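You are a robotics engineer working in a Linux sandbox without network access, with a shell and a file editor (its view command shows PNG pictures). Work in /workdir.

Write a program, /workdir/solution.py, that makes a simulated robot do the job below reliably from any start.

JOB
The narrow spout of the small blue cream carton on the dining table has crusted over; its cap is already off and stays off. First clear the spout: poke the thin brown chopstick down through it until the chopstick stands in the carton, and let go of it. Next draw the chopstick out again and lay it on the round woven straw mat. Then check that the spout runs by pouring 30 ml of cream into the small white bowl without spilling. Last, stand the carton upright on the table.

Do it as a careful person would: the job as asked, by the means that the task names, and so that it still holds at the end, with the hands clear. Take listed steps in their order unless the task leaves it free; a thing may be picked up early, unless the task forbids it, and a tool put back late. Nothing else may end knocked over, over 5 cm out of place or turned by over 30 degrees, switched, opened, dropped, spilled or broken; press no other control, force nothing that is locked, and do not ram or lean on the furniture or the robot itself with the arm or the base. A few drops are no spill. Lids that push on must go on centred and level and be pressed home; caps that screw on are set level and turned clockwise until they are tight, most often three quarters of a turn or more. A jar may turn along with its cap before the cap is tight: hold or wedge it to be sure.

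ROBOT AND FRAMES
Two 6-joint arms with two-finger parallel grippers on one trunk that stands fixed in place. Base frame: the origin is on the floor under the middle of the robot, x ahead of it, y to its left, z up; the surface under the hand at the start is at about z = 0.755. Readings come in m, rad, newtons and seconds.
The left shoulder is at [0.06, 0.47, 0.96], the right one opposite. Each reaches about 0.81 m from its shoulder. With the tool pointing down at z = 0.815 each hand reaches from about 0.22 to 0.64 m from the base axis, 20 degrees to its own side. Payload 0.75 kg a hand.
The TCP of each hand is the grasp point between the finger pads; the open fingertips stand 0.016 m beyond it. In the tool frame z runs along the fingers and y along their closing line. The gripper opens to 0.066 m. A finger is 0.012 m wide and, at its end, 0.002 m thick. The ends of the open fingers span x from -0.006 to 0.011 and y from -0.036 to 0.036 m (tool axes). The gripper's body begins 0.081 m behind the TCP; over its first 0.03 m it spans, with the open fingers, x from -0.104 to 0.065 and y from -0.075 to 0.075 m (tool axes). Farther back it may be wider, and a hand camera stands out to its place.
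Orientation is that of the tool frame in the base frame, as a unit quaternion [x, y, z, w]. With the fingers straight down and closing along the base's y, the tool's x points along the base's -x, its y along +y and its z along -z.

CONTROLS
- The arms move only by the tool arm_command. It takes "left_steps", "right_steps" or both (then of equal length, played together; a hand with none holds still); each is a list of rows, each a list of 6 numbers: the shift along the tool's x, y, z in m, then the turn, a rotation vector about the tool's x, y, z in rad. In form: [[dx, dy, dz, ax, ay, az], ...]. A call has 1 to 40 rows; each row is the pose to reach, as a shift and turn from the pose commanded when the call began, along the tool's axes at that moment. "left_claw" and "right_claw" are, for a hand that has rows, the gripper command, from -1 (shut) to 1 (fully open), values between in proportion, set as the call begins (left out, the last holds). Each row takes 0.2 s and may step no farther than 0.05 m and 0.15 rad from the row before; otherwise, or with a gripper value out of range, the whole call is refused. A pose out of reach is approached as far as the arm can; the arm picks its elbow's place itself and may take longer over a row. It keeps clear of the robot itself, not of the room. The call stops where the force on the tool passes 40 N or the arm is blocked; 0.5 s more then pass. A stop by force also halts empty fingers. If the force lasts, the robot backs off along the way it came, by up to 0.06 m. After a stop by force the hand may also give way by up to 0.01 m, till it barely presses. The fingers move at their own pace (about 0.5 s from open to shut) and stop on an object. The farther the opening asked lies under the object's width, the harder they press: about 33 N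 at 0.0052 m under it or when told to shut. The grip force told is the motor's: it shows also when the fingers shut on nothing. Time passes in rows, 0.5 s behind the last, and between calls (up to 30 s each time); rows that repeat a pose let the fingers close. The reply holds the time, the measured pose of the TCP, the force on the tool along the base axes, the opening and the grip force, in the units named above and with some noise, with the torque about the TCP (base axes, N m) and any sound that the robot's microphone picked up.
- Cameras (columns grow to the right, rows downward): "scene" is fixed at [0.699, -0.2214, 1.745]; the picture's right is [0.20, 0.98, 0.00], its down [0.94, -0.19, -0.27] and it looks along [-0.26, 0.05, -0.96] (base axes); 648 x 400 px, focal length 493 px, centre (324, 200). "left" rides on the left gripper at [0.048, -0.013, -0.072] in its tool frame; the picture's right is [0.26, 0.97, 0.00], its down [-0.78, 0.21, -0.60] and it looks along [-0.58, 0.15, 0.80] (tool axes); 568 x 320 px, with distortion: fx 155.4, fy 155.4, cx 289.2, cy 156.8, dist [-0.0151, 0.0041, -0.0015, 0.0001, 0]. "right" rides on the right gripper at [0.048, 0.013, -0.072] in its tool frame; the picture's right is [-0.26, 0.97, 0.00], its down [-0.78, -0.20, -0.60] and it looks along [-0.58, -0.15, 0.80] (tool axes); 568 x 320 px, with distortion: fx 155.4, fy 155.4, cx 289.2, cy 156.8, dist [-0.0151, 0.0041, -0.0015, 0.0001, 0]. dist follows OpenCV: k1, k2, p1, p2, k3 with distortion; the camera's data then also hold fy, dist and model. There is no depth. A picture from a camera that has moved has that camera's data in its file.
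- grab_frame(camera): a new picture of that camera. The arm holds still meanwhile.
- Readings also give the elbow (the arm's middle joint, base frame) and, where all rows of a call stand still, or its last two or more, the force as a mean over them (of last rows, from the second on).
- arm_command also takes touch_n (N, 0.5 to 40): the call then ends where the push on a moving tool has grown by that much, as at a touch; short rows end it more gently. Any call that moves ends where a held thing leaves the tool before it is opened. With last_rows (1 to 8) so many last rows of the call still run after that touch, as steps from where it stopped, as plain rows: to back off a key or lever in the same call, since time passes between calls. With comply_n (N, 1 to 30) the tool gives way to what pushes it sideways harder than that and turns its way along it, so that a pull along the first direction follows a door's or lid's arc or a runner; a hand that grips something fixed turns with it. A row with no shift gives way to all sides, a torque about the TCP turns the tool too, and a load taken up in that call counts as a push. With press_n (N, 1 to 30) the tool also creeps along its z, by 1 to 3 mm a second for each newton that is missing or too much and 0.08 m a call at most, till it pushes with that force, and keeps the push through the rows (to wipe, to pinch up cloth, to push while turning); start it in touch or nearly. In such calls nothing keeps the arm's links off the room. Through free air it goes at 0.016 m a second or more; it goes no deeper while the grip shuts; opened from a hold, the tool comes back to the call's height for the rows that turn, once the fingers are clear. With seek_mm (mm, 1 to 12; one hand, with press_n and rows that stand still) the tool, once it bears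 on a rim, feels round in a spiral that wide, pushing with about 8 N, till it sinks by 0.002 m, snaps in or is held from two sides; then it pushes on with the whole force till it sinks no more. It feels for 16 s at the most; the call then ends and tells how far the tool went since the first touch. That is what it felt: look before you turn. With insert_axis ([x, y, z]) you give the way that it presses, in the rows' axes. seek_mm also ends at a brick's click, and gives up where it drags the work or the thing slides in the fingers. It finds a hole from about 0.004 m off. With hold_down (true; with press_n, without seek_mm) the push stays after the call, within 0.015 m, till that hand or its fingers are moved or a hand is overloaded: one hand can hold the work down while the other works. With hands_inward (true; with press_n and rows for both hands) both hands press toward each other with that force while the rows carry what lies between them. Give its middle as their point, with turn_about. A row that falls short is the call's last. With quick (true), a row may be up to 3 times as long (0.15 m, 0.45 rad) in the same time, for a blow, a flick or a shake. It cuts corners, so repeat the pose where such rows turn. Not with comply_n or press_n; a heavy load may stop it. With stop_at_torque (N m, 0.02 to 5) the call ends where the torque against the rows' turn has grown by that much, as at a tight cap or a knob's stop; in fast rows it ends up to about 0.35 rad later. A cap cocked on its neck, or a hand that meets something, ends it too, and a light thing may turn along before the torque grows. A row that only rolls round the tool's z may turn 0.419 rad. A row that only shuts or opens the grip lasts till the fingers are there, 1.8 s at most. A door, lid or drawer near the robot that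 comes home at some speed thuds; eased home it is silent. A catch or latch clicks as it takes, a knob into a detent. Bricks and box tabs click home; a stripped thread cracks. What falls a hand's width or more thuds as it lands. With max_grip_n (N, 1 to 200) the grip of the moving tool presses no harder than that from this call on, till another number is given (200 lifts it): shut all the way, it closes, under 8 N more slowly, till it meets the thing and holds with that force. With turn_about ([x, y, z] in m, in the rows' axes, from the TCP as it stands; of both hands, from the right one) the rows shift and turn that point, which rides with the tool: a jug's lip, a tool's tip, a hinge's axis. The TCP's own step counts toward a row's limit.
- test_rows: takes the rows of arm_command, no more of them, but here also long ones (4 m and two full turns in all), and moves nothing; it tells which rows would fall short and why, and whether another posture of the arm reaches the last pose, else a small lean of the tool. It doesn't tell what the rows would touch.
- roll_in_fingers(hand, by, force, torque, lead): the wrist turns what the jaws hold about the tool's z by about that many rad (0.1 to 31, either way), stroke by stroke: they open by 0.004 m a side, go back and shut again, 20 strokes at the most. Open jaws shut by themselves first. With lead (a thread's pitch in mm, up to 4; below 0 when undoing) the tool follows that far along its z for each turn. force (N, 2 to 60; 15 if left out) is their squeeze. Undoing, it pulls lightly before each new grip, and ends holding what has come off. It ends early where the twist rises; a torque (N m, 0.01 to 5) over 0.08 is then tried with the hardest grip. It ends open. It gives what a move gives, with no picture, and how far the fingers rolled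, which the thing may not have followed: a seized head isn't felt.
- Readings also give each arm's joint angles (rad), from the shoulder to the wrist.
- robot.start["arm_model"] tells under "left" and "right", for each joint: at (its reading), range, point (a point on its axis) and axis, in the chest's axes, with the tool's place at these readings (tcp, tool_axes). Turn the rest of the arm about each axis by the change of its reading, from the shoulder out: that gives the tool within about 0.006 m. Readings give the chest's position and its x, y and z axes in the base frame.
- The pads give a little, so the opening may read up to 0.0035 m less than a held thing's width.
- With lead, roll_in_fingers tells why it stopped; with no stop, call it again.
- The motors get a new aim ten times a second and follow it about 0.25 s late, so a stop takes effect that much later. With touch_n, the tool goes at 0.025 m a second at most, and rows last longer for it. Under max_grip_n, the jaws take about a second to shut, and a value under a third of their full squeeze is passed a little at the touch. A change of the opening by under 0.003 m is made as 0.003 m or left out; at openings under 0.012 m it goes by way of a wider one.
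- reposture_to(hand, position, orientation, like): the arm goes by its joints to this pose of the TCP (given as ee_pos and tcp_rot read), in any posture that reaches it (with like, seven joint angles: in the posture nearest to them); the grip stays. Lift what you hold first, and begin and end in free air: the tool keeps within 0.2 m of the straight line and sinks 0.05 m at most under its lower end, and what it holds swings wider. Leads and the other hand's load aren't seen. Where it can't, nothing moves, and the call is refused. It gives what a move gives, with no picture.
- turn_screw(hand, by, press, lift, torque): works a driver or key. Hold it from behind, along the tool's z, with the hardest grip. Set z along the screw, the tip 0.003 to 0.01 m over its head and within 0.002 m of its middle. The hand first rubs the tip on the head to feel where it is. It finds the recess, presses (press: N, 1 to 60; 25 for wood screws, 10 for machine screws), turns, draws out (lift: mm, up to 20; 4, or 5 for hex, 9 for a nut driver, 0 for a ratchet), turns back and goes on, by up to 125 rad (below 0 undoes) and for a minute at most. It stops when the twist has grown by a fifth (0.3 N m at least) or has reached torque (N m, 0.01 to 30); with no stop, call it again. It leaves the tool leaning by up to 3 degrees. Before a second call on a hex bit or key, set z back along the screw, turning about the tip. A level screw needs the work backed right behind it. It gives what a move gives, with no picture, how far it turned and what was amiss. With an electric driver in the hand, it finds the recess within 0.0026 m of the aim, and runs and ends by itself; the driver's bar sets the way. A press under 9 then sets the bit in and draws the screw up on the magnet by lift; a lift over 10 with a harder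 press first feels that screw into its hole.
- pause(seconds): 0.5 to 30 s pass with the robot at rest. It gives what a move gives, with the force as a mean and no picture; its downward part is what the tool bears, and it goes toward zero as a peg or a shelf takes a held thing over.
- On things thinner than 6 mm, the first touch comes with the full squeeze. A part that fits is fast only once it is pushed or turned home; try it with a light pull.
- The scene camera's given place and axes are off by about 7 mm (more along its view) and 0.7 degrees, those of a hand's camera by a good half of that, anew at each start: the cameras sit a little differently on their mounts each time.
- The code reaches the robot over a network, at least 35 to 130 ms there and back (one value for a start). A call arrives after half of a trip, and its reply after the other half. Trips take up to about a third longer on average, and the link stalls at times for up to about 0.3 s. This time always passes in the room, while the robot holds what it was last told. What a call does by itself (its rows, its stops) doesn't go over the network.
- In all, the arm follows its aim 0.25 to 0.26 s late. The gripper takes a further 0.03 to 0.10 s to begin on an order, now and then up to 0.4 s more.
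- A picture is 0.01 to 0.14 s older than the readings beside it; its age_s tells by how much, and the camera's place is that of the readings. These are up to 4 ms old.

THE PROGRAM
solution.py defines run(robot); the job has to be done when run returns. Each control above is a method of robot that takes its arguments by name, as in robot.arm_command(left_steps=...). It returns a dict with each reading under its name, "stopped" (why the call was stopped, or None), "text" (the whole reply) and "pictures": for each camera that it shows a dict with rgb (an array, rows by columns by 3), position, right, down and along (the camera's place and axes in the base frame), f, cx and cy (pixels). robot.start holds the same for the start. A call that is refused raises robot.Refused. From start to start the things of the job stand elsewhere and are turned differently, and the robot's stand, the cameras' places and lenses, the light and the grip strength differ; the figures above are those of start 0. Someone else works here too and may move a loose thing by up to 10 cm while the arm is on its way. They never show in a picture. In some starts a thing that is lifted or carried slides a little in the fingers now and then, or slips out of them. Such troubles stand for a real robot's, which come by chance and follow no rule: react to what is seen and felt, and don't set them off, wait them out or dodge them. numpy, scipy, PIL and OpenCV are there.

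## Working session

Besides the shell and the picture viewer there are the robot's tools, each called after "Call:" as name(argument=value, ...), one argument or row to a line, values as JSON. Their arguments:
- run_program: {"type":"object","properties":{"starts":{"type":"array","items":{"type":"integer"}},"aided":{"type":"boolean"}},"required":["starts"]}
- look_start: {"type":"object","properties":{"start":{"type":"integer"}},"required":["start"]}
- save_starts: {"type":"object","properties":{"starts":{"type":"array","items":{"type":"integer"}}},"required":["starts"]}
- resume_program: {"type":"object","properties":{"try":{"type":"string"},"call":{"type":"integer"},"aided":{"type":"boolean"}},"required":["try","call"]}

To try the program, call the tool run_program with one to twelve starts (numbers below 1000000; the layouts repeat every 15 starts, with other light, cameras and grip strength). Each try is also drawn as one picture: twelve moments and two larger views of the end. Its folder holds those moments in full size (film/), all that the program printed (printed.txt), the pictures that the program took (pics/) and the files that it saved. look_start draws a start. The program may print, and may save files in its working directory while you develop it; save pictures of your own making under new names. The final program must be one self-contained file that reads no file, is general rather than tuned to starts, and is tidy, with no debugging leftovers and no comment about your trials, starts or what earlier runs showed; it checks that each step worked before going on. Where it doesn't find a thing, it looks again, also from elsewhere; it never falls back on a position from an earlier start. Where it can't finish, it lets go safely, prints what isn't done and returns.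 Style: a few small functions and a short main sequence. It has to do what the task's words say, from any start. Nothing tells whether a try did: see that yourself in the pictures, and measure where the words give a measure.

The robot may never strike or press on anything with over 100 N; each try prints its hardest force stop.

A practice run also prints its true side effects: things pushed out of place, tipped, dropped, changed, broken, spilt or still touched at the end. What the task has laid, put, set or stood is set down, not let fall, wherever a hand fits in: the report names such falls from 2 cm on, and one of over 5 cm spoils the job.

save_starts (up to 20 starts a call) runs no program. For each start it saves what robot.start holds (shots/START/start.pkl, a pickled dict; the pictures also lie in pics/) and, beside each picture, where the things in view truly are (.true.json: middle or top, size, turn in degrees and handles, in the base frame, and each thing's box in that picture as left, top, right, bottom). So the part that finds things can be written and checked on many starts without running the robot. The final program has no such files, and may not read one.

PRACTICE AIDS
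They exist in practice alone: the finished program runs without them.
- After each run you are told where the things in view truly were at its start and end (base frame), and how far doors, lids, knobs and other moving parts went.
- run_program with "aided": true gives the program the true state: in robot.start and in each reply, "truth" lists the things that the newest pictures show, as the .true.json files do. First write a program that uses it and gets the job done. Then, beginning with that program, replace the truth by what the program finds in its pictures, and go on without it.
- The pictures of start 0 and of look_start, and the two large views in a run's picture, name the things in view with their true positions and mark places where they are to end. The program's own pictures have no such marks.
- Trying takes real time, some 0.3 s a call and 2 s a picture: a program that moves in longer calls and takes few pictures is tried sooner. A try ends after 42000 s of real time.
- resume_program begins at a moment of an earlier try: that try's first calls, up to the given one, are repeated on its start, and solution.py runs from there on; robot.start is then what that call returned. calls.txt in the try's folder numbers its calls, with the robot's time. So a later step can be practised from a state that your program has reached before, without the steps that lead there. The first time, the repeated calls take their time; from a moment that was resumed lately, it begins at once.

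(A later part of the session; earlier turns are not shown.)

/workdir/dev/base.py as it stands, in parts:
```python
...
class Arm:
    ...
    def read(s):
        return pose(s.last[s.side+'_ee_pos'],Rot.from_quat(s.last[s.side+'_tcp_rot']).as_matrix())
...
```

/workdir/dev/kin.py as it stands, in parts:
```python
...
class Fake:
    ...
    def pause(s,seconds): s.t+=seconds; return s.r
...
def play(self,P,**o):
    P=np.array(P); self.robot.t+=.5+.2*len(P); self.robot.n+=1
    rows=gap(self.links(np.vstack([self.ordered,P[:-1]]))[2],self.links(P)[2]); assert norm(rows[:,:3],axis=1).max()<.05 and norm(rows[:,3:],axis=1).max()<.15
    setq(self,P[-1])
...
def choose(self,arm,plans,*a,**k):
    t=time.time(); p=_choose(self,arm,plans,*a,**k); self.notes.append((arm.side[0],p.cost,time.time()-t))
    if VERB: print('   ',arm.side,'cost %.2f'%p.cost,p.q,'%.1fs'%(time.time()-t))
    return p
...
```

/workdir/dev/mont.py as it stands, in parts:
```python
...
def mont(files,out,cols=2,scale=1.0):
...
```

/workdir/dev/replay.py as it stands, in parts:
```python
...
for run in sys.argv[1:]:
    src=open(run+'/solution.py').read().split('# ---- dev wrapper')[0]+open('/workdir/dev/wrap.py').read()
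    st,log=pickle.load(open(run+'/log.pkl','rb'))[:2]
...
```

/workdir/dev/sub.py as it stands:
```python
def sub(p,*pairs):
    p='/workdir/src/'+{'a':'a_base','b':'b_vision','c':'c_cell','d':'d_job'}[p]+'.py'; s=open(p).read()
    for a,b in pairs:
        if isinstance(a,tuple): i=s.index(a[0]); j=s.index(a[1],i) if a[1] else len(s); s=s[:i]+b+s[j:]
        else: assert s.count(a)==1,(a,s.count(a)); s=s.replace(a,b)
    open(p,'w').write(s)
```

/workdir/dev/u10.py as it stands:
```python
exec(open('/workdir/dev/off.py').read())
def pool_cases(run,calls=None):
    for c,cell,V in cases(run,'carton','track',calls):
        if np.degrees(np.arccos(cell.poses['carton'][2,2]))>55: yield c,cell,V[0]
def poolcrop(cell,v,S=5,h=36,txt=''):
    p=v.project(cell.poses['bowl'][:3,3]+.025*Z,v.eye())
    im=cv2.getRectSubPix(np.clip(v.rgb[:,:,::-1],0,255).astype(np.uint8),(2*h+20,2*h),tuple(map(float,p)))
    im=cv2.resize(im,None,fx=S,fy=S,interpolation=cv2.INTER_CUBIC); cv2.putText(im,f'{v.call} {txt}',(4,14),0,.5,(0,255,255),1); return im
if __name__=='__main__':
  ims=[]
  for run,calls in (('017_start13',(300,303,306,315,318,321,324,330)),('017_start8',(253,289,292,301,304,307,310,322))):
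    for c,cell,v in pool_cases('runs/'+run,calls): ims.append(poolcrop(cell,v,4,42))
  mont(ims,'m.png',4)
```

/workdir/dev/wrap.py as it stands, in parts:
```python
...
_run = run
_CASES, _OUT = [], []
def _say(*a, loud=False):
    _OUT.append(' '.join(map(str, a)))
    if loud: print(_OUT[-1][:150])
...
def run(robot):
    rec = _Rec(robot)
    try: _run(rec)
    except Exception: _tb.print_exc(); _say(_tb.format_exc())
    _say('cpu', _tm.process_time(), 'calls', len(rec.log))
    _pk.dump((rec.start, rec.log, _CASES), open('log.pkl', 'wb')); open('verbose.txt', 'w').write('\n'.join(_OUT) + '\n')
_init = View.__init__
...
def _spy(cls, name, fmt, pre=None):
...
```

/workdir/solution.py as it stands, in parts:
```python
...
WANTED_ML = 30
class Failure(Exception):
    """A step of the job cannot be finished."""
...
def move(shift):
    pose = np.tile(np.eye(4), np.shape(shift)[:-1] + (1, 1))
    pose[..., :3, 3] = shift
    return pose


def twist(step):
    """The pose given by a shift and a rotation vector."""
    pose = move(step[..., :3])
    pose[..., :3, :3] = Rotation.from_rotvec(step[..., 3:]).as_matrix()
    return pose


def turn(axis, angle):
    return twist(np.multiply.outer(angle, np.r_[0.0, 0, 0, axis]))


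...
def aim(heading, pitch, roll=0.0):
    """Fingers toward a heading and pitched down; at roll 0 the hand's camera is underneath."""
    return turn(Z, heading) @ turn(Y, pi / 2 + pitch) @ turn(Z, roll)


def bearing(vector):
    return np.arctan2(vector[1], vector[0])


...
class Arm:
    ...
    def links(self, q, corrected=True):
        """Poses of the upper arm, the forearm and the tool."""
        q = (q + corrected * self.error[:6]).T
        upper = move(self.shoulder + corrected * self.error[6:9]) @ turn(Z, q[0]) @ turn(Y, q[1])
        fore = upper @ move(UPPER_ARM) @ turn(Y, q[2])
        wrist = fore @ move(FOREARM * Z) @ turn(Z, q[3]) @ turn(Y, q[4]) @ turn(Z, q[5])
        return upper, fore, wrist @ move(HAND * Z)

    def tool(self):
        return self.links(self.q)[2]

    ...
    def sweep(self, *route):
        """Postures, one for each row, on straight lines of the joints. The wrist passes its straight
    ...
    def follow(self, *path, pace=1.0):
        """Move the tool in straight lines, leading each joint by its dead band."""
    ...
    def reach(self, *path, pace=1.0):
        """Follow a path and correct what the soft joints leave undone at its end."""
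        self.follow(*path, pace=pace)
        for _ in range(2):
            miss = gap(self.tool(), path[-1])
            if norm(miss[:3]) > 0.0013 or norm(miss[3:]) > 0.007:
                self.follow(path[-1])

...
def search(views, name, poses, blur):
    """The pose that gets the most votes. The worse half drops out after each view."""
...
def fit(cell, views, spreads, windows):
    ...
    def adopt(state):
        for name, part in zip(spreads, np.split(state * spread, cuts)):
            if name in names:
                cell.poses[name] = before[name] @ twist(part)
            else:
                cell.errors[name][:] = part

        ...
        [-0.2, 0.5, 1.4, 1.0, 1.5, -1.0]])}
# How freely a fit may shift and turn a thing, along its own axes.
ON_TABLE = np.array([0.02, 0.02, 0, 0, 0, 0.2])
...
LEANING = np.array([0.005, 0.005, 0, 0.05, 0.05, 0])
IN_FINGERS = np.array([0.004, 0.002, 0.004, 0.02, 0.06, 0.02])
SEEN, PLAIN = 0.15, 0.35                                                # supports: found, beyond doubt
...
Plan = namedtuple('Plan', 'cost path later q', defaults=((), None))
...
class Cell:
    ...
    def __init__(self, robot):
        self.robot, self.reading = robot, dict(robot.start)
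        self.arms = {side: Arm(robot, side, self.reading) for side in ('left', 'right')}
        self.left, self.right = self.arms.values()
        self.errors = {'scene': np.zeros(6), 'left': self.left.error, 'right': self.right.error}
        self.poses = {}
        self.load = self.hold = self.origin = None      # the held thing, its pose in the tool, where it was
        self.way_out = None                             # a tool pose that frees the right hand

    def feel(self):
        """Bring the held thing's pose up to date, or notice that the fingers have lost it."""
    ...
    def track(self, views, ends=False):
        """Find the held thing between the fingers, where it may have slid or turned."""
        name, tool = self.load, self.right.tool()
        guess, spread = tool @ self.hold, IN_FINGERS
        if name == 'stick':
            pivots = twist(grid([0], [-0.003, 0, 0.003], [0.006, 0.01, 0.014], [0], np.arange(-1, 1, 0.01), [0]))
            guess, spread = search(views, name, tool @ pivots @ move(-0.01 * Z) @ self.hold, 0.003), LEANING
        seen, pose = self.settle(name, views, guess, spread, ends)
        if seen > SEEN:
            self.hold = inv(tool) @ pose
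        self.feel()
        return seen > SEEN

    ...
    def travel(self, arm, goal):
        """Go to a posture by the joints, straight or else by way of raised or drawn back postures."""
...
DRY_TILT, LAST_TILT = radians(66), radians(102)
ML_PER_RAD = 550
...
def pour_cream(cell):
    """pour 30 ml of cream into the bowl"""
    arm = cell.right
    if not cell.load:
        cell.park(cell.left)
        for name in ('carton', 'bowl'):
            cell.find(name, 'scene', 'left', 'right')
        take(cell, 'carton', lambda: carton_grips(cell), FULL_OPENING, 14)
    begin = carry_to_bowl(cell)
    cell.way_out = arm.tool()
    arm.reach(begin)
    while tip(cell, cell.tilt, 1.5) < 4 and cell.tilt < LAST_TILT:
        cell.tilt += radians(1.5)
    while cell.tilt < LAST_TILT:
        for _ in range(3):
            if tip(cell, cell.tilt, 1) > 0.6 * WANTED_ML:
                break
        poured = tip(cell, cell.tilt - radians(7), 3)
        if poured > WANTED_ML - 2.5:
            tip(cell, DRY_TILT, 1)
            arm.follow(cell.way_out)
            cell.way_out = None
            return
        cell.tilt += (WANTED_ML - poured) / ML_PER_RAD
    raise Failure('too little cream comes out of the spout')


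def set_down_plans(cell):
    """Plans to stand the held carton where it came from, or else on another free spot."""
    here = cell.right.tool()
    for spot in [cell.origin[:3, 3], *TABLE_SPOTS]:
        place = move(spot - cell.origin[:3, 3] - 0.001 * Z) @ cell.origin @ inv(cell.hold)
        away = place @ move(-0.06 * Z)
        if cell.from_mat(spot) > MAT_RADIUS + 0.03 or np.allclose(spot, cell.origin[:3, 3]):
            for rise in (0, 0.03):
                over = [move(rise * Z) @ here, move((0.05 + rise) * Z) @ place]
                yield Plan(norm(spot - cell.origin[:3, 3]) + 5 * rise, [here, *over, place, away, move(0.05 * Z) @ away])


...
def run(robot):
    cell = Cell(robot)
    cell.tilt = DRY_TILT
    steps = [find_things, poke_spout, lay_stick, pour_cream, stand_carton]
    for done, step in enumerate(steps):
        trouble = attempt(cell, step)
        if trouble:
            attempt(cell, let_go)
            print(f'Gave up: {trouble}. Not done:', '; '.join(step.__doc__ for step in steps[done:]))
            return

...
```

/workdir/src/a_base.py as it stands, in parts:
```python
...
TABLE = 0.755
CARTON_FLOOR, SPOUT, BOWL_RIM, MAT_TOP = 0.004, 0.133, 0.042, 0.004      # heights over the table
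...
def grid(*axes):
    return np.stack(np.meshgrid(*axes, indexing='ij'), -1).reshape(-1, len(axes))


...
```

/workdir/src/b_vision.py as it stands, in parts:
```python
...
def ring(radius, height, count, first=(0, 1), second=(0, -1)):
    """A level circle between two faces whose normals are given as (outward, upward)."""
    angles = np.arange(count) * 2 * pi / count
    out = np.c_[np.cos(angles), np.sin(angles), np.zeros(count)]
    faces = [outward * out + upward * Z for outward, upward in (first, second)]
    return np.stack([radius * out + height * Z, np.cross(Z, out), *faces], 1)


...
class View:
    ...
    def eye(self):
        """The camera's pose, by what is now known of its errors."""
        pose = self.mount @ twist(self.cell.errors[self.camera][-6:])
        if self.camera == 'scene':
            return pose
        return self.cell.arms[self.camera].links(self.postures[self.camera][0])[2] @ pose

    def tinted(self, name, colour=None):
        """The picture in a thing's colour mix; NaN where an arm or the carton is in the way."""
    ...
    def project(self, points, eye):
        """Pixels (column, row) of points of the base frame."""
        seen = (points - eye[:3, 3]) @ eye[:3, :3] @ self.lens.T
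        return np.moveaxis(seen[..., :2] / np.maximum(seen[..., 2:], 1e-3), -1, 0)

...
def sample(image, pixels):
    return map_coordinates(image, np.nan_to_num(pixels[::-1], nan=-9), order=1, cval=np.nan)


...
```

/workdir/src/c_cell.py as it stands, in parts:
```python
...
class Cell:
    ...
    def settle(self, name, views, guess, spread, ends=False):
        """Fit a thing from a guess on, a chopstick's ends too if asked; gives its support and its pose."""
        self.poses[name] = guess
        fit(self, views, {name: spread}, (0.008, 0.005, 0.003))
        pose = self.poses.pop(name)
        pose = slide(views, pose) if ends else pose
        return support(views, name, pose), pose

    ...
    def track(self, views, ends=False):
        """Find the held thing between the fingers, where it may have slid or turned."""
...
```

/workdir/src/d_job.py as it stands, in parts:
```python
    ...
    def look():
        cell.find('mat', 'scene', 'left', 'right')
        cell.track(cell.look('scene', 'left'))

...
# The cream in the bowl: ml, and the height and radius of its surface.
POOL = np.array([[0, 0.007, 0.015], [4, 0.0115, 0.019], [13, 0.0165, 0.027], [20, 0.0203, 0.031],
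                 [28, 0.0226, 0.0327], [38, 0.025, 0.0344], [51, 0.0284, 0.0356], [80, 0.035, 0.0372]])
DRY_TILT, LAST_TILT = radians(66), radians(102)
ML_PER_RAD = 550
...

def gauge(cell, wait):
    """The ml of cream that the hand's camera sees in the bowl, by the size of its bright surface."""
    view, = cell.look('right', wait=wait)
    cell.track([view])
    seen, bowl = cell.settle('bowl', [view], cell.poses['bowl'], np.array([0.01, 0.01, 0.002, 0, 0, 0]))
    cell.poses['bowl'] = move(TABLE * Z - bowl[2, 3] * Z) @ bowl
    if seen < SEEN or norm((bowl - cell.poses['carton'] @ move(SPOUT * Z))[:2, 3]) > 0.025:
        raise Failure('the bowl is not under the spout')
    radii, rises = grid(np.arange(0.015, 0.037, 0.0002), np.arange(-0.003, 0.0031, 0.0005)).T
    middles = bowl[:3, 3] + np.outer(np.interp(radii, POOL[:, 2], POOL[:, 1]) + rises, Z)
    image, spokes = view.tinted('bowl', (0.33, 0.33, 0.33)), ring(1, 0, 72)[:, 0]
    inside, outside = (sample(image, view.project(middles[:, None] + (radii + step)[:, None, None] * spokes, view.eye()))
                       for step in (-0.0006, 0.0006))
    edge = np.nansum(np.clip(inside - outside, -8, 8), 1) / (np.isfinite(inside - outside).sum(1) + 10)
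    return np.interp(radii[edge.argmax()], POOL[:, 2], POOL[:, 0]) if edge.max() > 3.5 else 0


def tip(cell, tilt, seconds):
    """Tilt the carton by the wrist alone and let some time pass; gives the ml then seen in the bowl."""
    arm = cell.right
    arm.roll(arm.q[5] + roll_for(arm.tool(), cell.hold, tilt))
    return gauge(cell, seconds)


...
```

View /workdir/m.png

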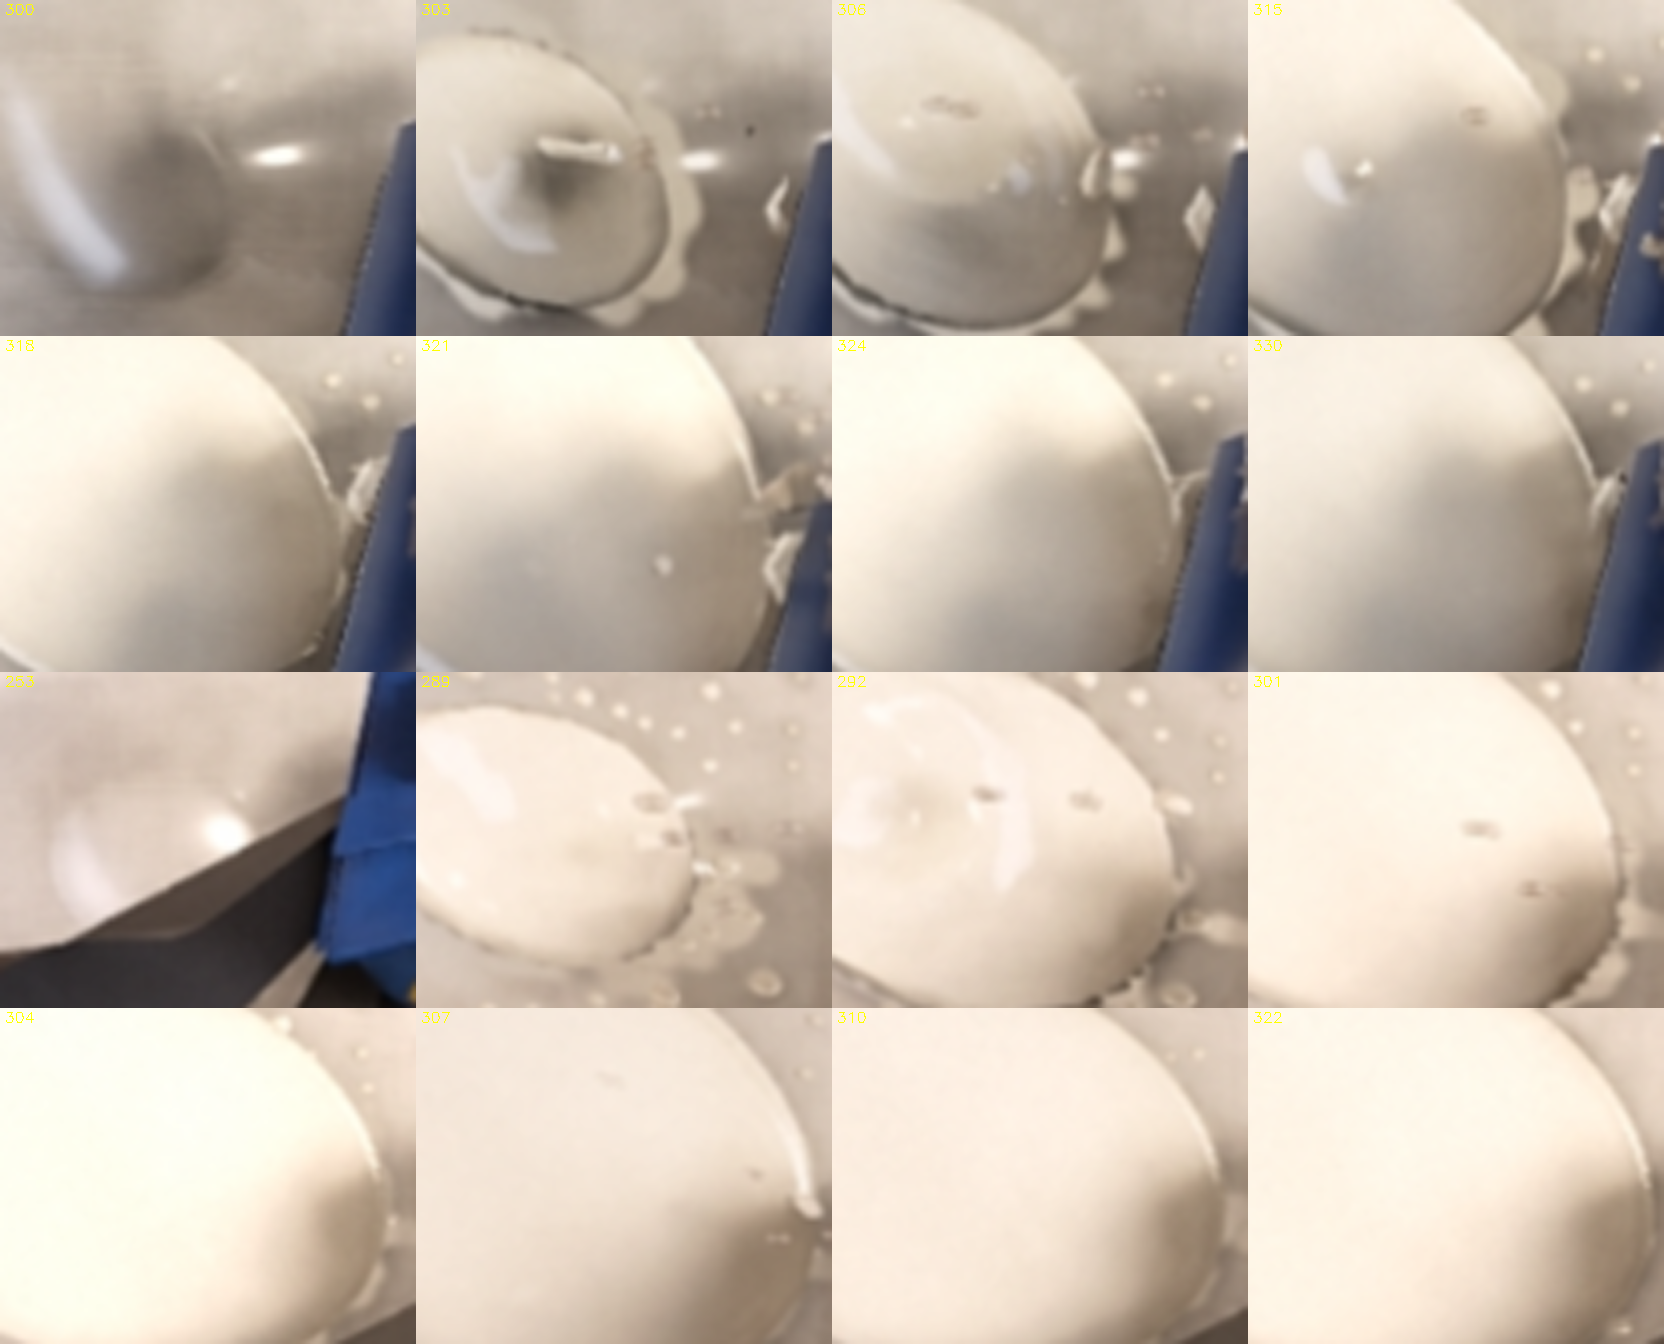

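```bash
cd /workdir; export OMP_NUM_THREADS=1 OPENBLAS_NUM_THREADS=1; cat > dev/u11.py <<'E'
exec(open('/workdir/dev/u10.py').read().split("if __name__")[0])
def measure(cell,v,spread=(.01,.01,.002,0,0,0)):
    cell.track([v]); seen,bowl=cell.settle('bowl',[v],cell.poses['bowl'],np.array(spread)); cell.poses['bowl']=bowl
    R,H=np.arange(.02,.038,.0001),np.arange(.008,.032,.0002); radii,hs=grid(R,H).T
    mid=bowl[:3,3]+np.outer(hs,Z); image,sp=v.tinted('bowl',(.33,.33,.33)),ring(1,0,72)[:,0]
    i,o=(sample(image,v.project(mid[:,None]+(radii+st)[:,None,None]*sp,v.eye())) for st in (-.0006,.0006))
    e=np.nansum(np.clip(i-o,-8,8),1)/(np.isfinite(i-o).sum(1)+10); k=e.argmax()
    on=np.abs(np.interp(hs,POOL[:,1],POOL[:,2])-radii)<.00005; j=np.where(on,e,-9).argmax()
    return seen,bowl,radii[k],hs[k],e[k],radii[j],hs[j],e[j]
if __name__=='__main__':
  ims=[]
  for run,calls in (('017_start13',(315,318,321,324,327,330,333)),('017_start8',(301,304,307,310,313,316,319,322,325))):
    for c,cell,v in pool_cases('runs/'+run,calls):
        seen,bowl,r,h,e,r1,h1,e1=measure(cell,v); G=cell.poses['carton']
        print(run,c['call'],'tilt %.1f rim %.2f dz %.1f free r %.1f z %.1f e %.1f | profile z %.1f e %.1f ml %.1f'%(np.degrees(np.arccos(G[2,2])),seen,(bowl[2,3]-TABLE)*1e3,r*1e3,h*1e3,e,h1*1e3,e1,np.interp(h1,POOL[:,1],POOL[:,0])),'eye',(v.eye()[:3,3]-bowl[:3,3])*1e3)
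        if c['call'] in (318,330,304,322):
            S=3; im=cv2.resize(np.clip(v.rgb[:,:,::-1],0,255).astype(np.uint8),None,fx=S,fy=S,interpolation=cv2.INTER_CUBIC); sp=ring(1,0,72)[:,0]
            for rr,hh,col in ((.0452,BOWL_RIM,(0,255,0)),(r,h,(0,0,255))):
                for p in v.project(bowl[:3,3]+hh*Z+rr*sp,v.eye()).T: cv2.circle(im,tuple((((p+.5)*S-.5)*16).astype(int)),24,col,-1,cv2.LINE_AA,4)
            p=v.project(bowl[:3,3]+.03*Z,v.eye()); ims.append(cv2.getRectSubPix(im,(760,560),tuple(map(float,p*S))))
  mont(ims,'m.png',2)
E
python dev/u11.py
```

```text
017_start13 315 tilt 88.3 rim 0.51 dz -2.2 free r 26.9 z 16.8 e 5.4 | profile z 16.4 e 5.2 ml 12.8 eye [-59.4   20.42 114.45]
017_start13 318 tilt 81.6 rim 0.62 dz -2.2 free r 29.6 z 20.6 e 6.2 | profile z 19.6 e 6.0 ml 18.7 eye [-57.3   19.45 119.98]
017_start13 321 tilt 90.2 rim 0.52 dz -1.6 free r 31.8 z 22.4 e 6.5 | profile z 21.6 e 6.2 ml 24.5 eye [-60.13  20.61 111.71]
017_start13 324 tilt 82.5 rim 0.59 dz -2.0 free r 32.3 z 21.4 e 6.4 | profile z 21.6 e 6.2 ml 24.5 eye [-58.17  19.36 117.87]
017_start13 327 tilt 90.2 rim 0.50 dz -2.0 free r 32.8 z 22.8 e 6.7 | profile z 22.8 e 6.7 ml 28.8 eye [-60.55  20.73 111.2 ]
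017_start13 330 tilt 83.6 rim 0.55 dz -2.0 free r 32.8 z 21.8 e 6.6 | profile z 22.6 e 6.5 ml 28.0 eye [-58.31  20.07 117.08]
017_start13 333 tilt 65.7 rim 0.70 dz -2.0 free r 32.3 z 21.4 e 6.2 | profile z 22.0 e 6.2 ml 25.9 eye [-53.59  13.34 129.94]
017_start8 301 tilt 85.5 rim 0.51 dz 0.0 free r 28.4 z 18.2 e 6.7 | profile z 18.0 e 6.5 ml 15.8 eye [-60.21  -8.26 137.9 ]
017_start8 304 tilt 78.6 rim 0.74 dz 0.1 free r 31.9 z 21.8 e 5.3 | profile z 21.4 e 5.1 ml 23.8 eye [-56.87  -9.07 145.53]
017_start8 307 tilt 86.6 rim 0.44 dz 0.0 free r 32.1 z 23.8 e 6.3 | profile z 22.8 e 6.2 ml 28.8 eye [-60.48  -6.95 138.27]
017_start8 310 tilt 79.4 rim 0.75 dz 0.0 free r 32.5 z 22.0 e 5.4 | profile z 22.2 e 5.3 ml 26.6 eye [-57.3   -8.14 145.92]
017_start8 313 tilt 86.7 rim 0.46 dz 0.1 free r 32.8 z 22.6 e 5.3 | profile z 22.8 e 5.2 ml 28.8 eye [-60.4   -7.48 139.01]
017_start8 316 tilt 79.8 rim 0.70 dz 0.0 free r 32.6 z 22.4 e 5.6 | profile z 22.4 e 5.6 ml 27.3 eye [-57.84  -8.35 145.78]
017_start8 319 tilt 86.4 rim 0.41 dz 0.3 free r 33.6 z 22.2 e 5.4 | profile z 23.2 e 5.3 ml 30.5 eye [-60.73  -7.11 139.19]
017_start8 322 tilt 80.9 rim 0.61 dz 0.3 free r 32.8 z 23.0 e 6.1 | profile z 22.8 e 6.1 ml 28.8 eye [-57.39  -8.09 145.15]
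017_start8 325 tilt 66.6 rim 0.70 dz 0.3 free r 32.7 z 23.4 e 6.3 | profile z 23.0 e 6.3 ml 29.7 eye [-51.08 -12.5  157.93]
```

View /workdir/m.png

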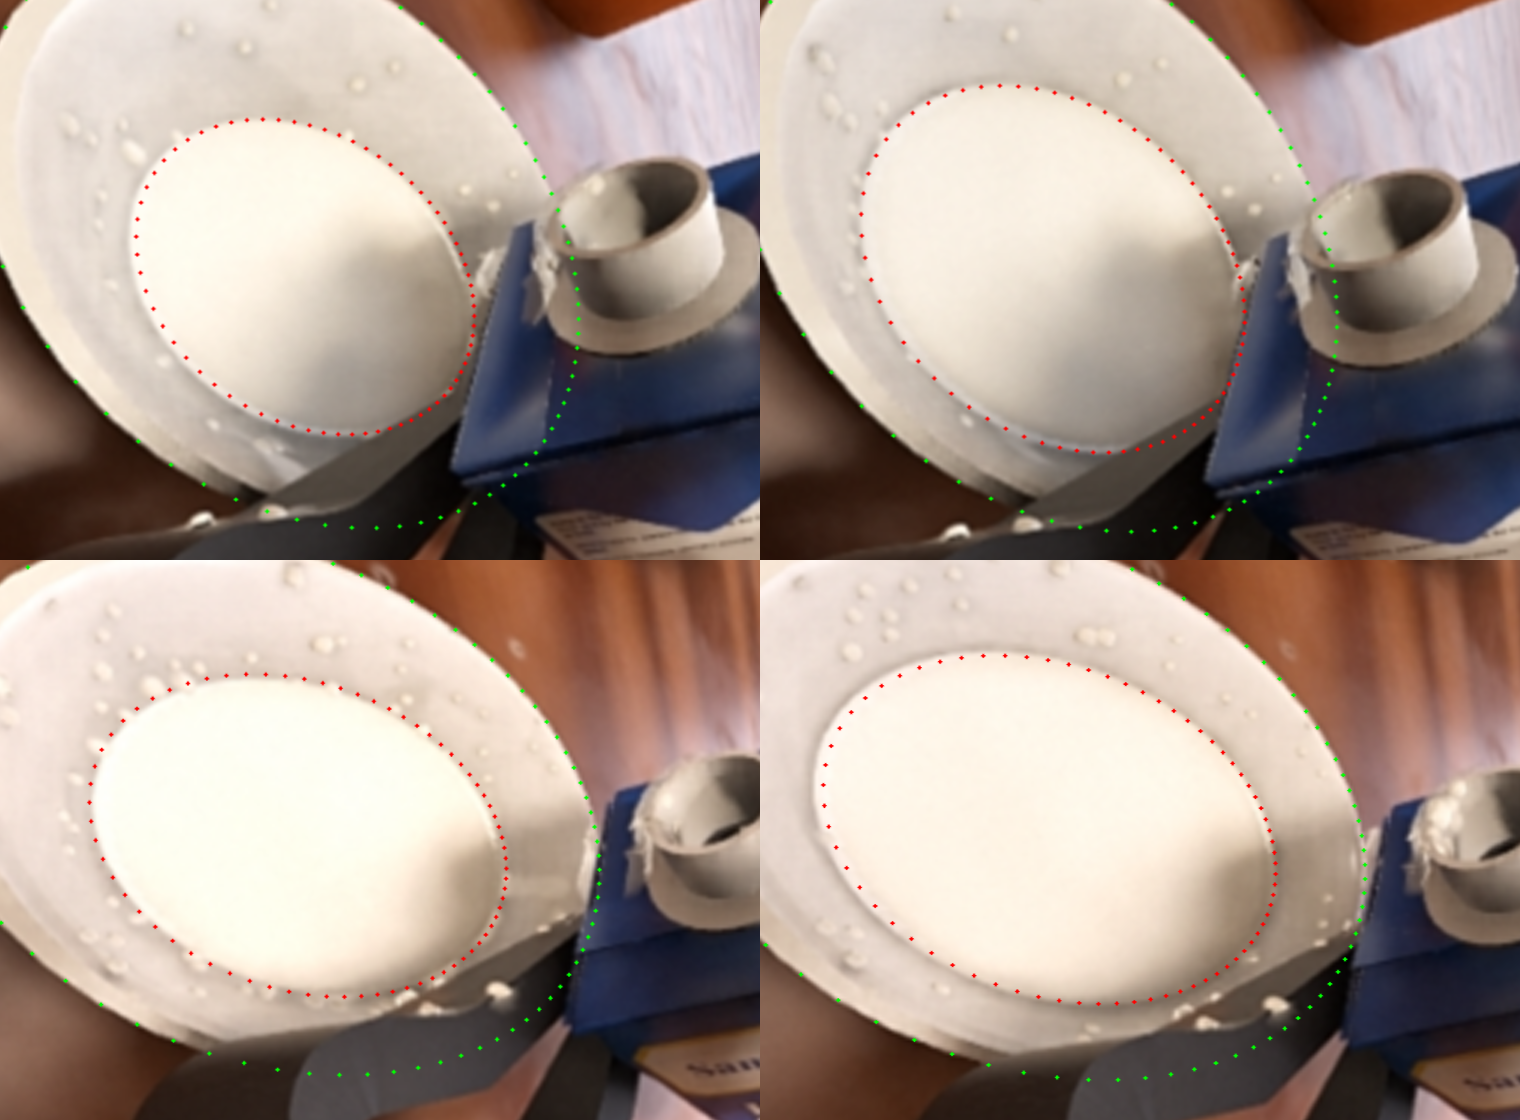

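```bash
cd /workdir; tail -30 dev/p7.py; ls runs/017_start13; grep -n "" runs/017_start13/calls.txt | sed -n '258,262p;332,338p'; tail -3 runs/017_start13/printed.txt
```

```text
def run(robot):
    R=Arm(robot,'right')
    R.off=np.radians([0.6,0.02,-0.11,-1.02,-1.67,0.06]); R.base=np.array([-.0034,-.002,.0015])
    b=np.array([.612,-.315,.776]); G=pose([0,0,.855],aim(0,15,180))
    lipT=np.linalg.inv(G)@pose([0,0,.888],np.eye(3))
    head=np.radians(-15); d=rot(Z*(head+np.radians(70)))@X
    def at(th,o=(0,0,0)):
        t=np.radians(th); Rc=rot(np.cross(Z,d)*t)@rot(Z*head)
        h=.797+.012+.037/np.sin(t)+max(0,.05/np.tan(t))+(75-min(th,75))*.002
        return pose(np.r_[b[:2],h]-d*.012+o,Rc)@np.linalg.inv(lipT)
    R.line(at(78)); robot.pause(seconds=3); R.shot()
    for o in (.03*d,.03*d+Z*.03,.03*d+Z*.01-X*.04,.04*d+Z*.04+X*.03):
        R.line(at(78,o)); R.shot()
    o=np.array([-.02,.14,.02])
    R.line(at(78,o)); 
    for th in (90,100,110,120): R.line(at(th,o)); robot.pause(seconds=3)
    robot.pause(seconds=20); R.shot(); R.shot('scene')
    pickle.dump((robot.start,LOG),open('log.pkl','wb'))
calls.txt
film
film.png
log.pkl
pics
printed.txt
solution.py
verbose.txt
258:258 274.2 s arm_command
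259:259 275.0 s arm_command
260:260 277.1 s pause
261:261 277.1 s grab_frame
262:262 278.0 s arm_command
332:332 360.9 s pause
333:333 361.0 s grab_frame
334:334 364.7 s arm_command
335:335 365.7 s pause
336:336 365.8 s grab_frame
337:337 371.3 s arm_command
338:338 372.5 s pause
```

```bash
cd /workdir; export OMP_NUM_THREADS=1 OPENBLAS_NUM_THREADS=1; python - <<'E'
exec(open('dev/sub.py').read())
sub('d',
(("POOL = np.array(","DRY_TILT, LAST"),'''POOL = np.array([[1, 0.008, 0.016], [4.5, 0.012, 0.021], [12.2, 0.0165, 0.027], [22.8, 0.0205, 0.031],
                 [29.5, 0.0226, 0.0327], [38, 0.025, 0.0344], [51, 0.0284, 0.0356], [80, 0.035, 0.0372]])
'''),
(("    radii, rises = grid(","def tip("),'''    volumes, spokes = np.arange(2, 80, 0.25), ring(1, 0, 72)[:, 0]
    heights, radii = (np.interp(volumes, POOL[:, 0], column)[:, None, None] for column in POOL.T[1:])
    image = view.tinted('bowl', (0.33, 0.33, 0.33))
    inside, outside = (sample(image, view.project(bowl[:3, 3] + heights * Z + (radii + step) * spokes, view.eye()))
                       for step in (-0.0006, 0.0006))
    edge = np.nansum(np.clip(inside - outside, -8, 8), 1) / (np.isfinite(inside - outside).sum(1) + 10)
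    edge = gaussian_filter1d(edge, 3)
    return volumes[edge.argmax()] if edge.max() > 3 else 0


'''))
E
cat > dev/u12.py <<'E'
exec(open('/workdir/dev/u10.py').read().split("if __name__")[0])
src=open('src/d_job.py').read(); g=src[src.index('def gauge'):src.index('def tip')].replace("view, = cell.look('right', wait=wait)","view = wait").replace("return volumes[edge.argmax()] if edge.max() > 3 else 0","return volumes,edge,seen")
exec(g)
for run in sys.argv[1:]:
    out=[]
    for c,cell,v in pool_cases(run):
        try: vol,e,seen=gauge(cell,v)
        except Failure as x: out.append('F'); continue
        k=e.argmax(); far=np.abs(vol-vol[k])>max(6,.4*vol[k])
        out.append('%.0f:%.1f(%.1f|%.0f %.1f)'%(np.degrees(np.arccos(cell.poses['carton'][2,2])),vol[k],e[k],vol[far][e[far].argmax()],e[far].max()))
    print(run[5:],*out)
E
python dev/u12.py runs/017_start13 runs/017_start8
```

```text
017_start13 66:3.0(-0.2|26 -0.5) 67:3.0(-0.3|24 -0.4) 69:3.2(-0.1|80 -0.2) 71:3.2(-0.0|26 -0.2) 72:8.5(-0.2|80 -0.3) 74:69.0(0.2|25 -0.1) 75:79.8(0.1|10 -0.2) 77:64.0(-0.1|24 -0.3) 78:15.0(-0.2|63 -0.2) 79:24.8(0.1|13 -0.1) 81:24.0(0.3|14 0.1) 83:24.2(0.4|11 0.1) 84:16.0(0.3|24 0.3) 85:17.5(0.3|25 0.1) 87:2.0(4.7|8 2.1) 88:5.8(3.3|12 1.0) 88:8.0(3.9|14 2.3) 89:10.5(3.6|17 2.5) 88:11.8(4.4|18 2.1) 82:20.2(5.6|12 1.3) 90:27.0(6.1|10 0.4) 83:25.8(6.0|15 1.9) 90:30.5(6.6|77 0.6) 84:29.5(6.4|18 2.4) 66:29.5(6.2|18 0.6)
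017_start8 65:2.0(2.7|14 -0.0) 68:2.0(2.4|24 -0.0) 69:2.0(2.9|78 0.1) 70:2.0(2.6|26 0.4) 71:2.0(2.6|14 0.1) 74:2.0(2.2|24 0.4) 74:2.0(2.4|25 0.5) 74:2.0(2.1|25 0.4) 77:2.0(1.0|14 0.5) 79:2.0(0.7|26 0.5) 81:25.2(0.6|15 0.6) 83:2.0(2.9|26 0.7) 83:2.0(4.5|29 1.8) 86:10.2(5.7|29 1.9) 86:12.2(4.9|5 1.8) 85:15.8(5.4|6 1.6) 85:16.0(5.9|5 1.7) 79:25.8(4.9|15 2.0) 87:30.0(6.1|5 1.6) 79:27.5(5.1|10 2.1) 87:30.2(5.1|8 1.7) 80:29.0(5.5|17 2.1) 86:32.2(5.2|7 1.7) 81:30.5(6.0|18 2.4) 67:31.0(6.3|18 2.0)
```

```bash
cd /workdir; export OMP_NUM_THREADS=1 OPENBLAS_NUM_THREADS=1; python - <<'E'
exec(open('dev/sub.py').read())
sub('b',
("""                cell.poses[name] = before[name] @ twist(part)
""","""                pivot = cell.right.tool() if name == cell.load else before[name]
                cell.poses[name] = pivot @ twist(part) @ inv(pivot) @ before[name]
"""))
sub('c',
("# How freely a fit may shift and turn a thing, along its own axes.","# How freely a fit may shift and turn a thing: along its own axes or, while it is held, the tool's."),
("IN_FINGERS = np.array([0.004, 0.002, 0.004, 0.02, 0.06, 0.02])","""IN_FINGERS = {'stick': np.array([0.005, 0.005, 0.005, 0.03, 0.05, 0.03]),
              'carton': np.array([0.004, 0.002, 0.004, 0.01, 0.06, 0])}"""),
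("        guess, spread = tool @ self.hold, IN_FINGERS\n","        guess = tool @ self.hold\n"),
("guess, spread = search(views, name, tool @ pivots @ move(-0.01 * Z) @ self.hold, 0.003), LEANING","guess = search(views, name, tool @ pivots @ move(-0.01 * Z) @ self.hold, 0.003)"),
("self.settle(name, views, guess, spread, ends)","self.settle(name, views, guess, IN_FINGERS[name], ends)"),
("        self.way_out = None                             # a tool pose that frees the right hand\n",
"""        self.way_out = None                             # a tool pose that frees the right hand
        self.tilt = 0                                   # the farthest that the carton has been tipped
"""))
sub('d',
("edge.max() > 3 else","edge.max() > 2.5 else"),
("    cell.tilt = DRY_TILT\n",""),
(("    while tip(cell, cell.tilt, 1.5)","def set_down_plans"),'''    cell.tilt = max(cell.tilt, DRY_TILT)
    while tip(cell, cell.tilt, 1.5) < 4 and cell.tilt < LAST_TILT:
        cell.tilt += radians(1.5)
    while cell.tilt < LAST_TILT:
        for _ in range(3):
            flowing = tip(cell, cell.tilt, 1)
            if flowing > 0.6 * WANTED_ML:                               # a pool that is still filling looks small
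                break
        poured = max(tip(cell, cell.tilt - radians(7), 3), flowing - 3)
        if poured > WANTED_ML - 2:
            tip(cell, DRY_TILT, 1)
            arm.follow(cell.way_out)
            cell.way_out = None
            return
        cell.tilt += (WANTED_ML - poured) / ML_PER_RAD
    raise Failure('too little cream comes out of the spout')


'''))
s=open('dev/wrap.py').read()
s=s.replace("""    try: _run(rec)
""","""    try:
        _run(rec)
        if _DUMP and _OUT and 'stand_carton DONE' in _OUT[-1]: _dump(_CELL[0])
""").replace("_CASES, _OUT = [], []","_CASES, _OUT, _CELL, _DUMP = [], [], [], False")
s+='''
_spy(globals(), 'find_things', lambda r, c: _CELL.append(c))
def _dump(cell):
    arm, b = cell.right, cell.poses['bowl'][:3, 3]
    def plans():
        for aside, side, pitch, roll in product(range(-30, 31, 10), (1, -1), (80, 65, 50), (0, pi)):
            h = bearing(b - arm.shoulder) + radians(aside)
            grip = move(b + side * .041 * aim(h + pi / 2, 0)[:3, 2] + .040 * Z) @ aim(h, radians(pitch), roll)
            up = move(.13 * Z) @ grip; p = move(up[:3, 3])
            yield Plan(abs(aside) / 100 + (80 - pitch) / 100, [move(.08 * Z) @ grip, grip, up], [p @ aim(h, radians(pitch), roll) @ turn(Z, 0)])
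    arm.grip(.02); pl = cell.choose(arm, plans(), ('bowl',)); cell.travel(arm, pl.q); arm.reach(*pl.path[:2]); arm.grip(0); arm.follow(pl.path[2], pace=.6)
    _say('bowl grip', arm.opening)
    q = arm.ordered.copy(); q[1:3] = .1, 1.5; best = None
    def down(q): return -(arm.links(q)[2] @ inv(pl.path[1]))[2, 2]
    g = np.tile(q, (1, 1)).repeat(13 * 13 * 7, 0); g[:, 3:] = grid(np.linspace(-3, 3, 13), np.linspace(-1.5, 1.5, 7), np.linspace(-3, 3, 13))
    g = [x for x in g if down(x) > .75 and abs(x[4]) > .2 and arm.links(x)[2][2, 3] > .9]
    goal = min(g, key=lambda x: np.abs(x - arm.q).sum() + 3 * (arm.links(x)[2][2, 3] - .9))
    arm.play(arm.sweep(arm.ordered, goal)); cell.robot.pause(seconds=8); _say('dumped', down(goal), arm.opening)
'''
open('dev/wrap.py','w').write(s)
E
cat > build.sh <<'E'
#!/bin/bash
# build.sh [dev|dump]
cd /workdir
case "$1" in dev) cat src/*.py dev/wrap.py;; dump) cat src/*.py dev/wrap.py; echo "_DUMP = True";; *) cat src/*.py;; esac > solution.py
python -c "import ast;ast.parse(open('/workdir/solution.py').read())"
E
chmod +x build.sh; ./build.sh dump; python dev/kin.py 0 | tail -1; python dev/u5.py 2>&1 | grep -E " 2 " | cut -c1-200; python dev/u12.py runs/017_start8 | cut -c1-600
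```

```text
0 ok t 259 n 171 cpu 1.7 r0.00 r0.00 r0.02 l0.16 l0.30 r0.02 l0.18 l0.30 r0.03 r0.03 r0.00 r0.00 r0.05 r0.05 r0.10 r0.05 r0.05 r0.08 r0.00
Traceback (most recent call last):
  File "/workdir/dev/u12.py", line 7, in <module>
    try: vol,e,seen=gauge(cell,v)
         ^^^^^^^^^^
TypeError: cannot unpack non-iterable numpy.float64 object
```

```bash
cd /workdir && cat build.sh && wc -l src/*.py && ls runs | tail -5
```

```text
#!/bin/bash
# build.sh [dev|dump]
cd /workdir
case "$1" in dev) cat src/*.py dev/wrap.py;; dump) cat src/*.py dev/wrap.py; echo "_DUMP = True";; *) cat src/*.py;; esac > solution.py
python -c "import ast;ast.parse(open('/workdir/solution.py').read())"
  235 src/a_base.py
  213 src/b_vision.py
  232 src/c_cell.py
  403 src/d_job.py
 1083 total
017_start0
017_start13
017_start3
017_start8
018_start0
```

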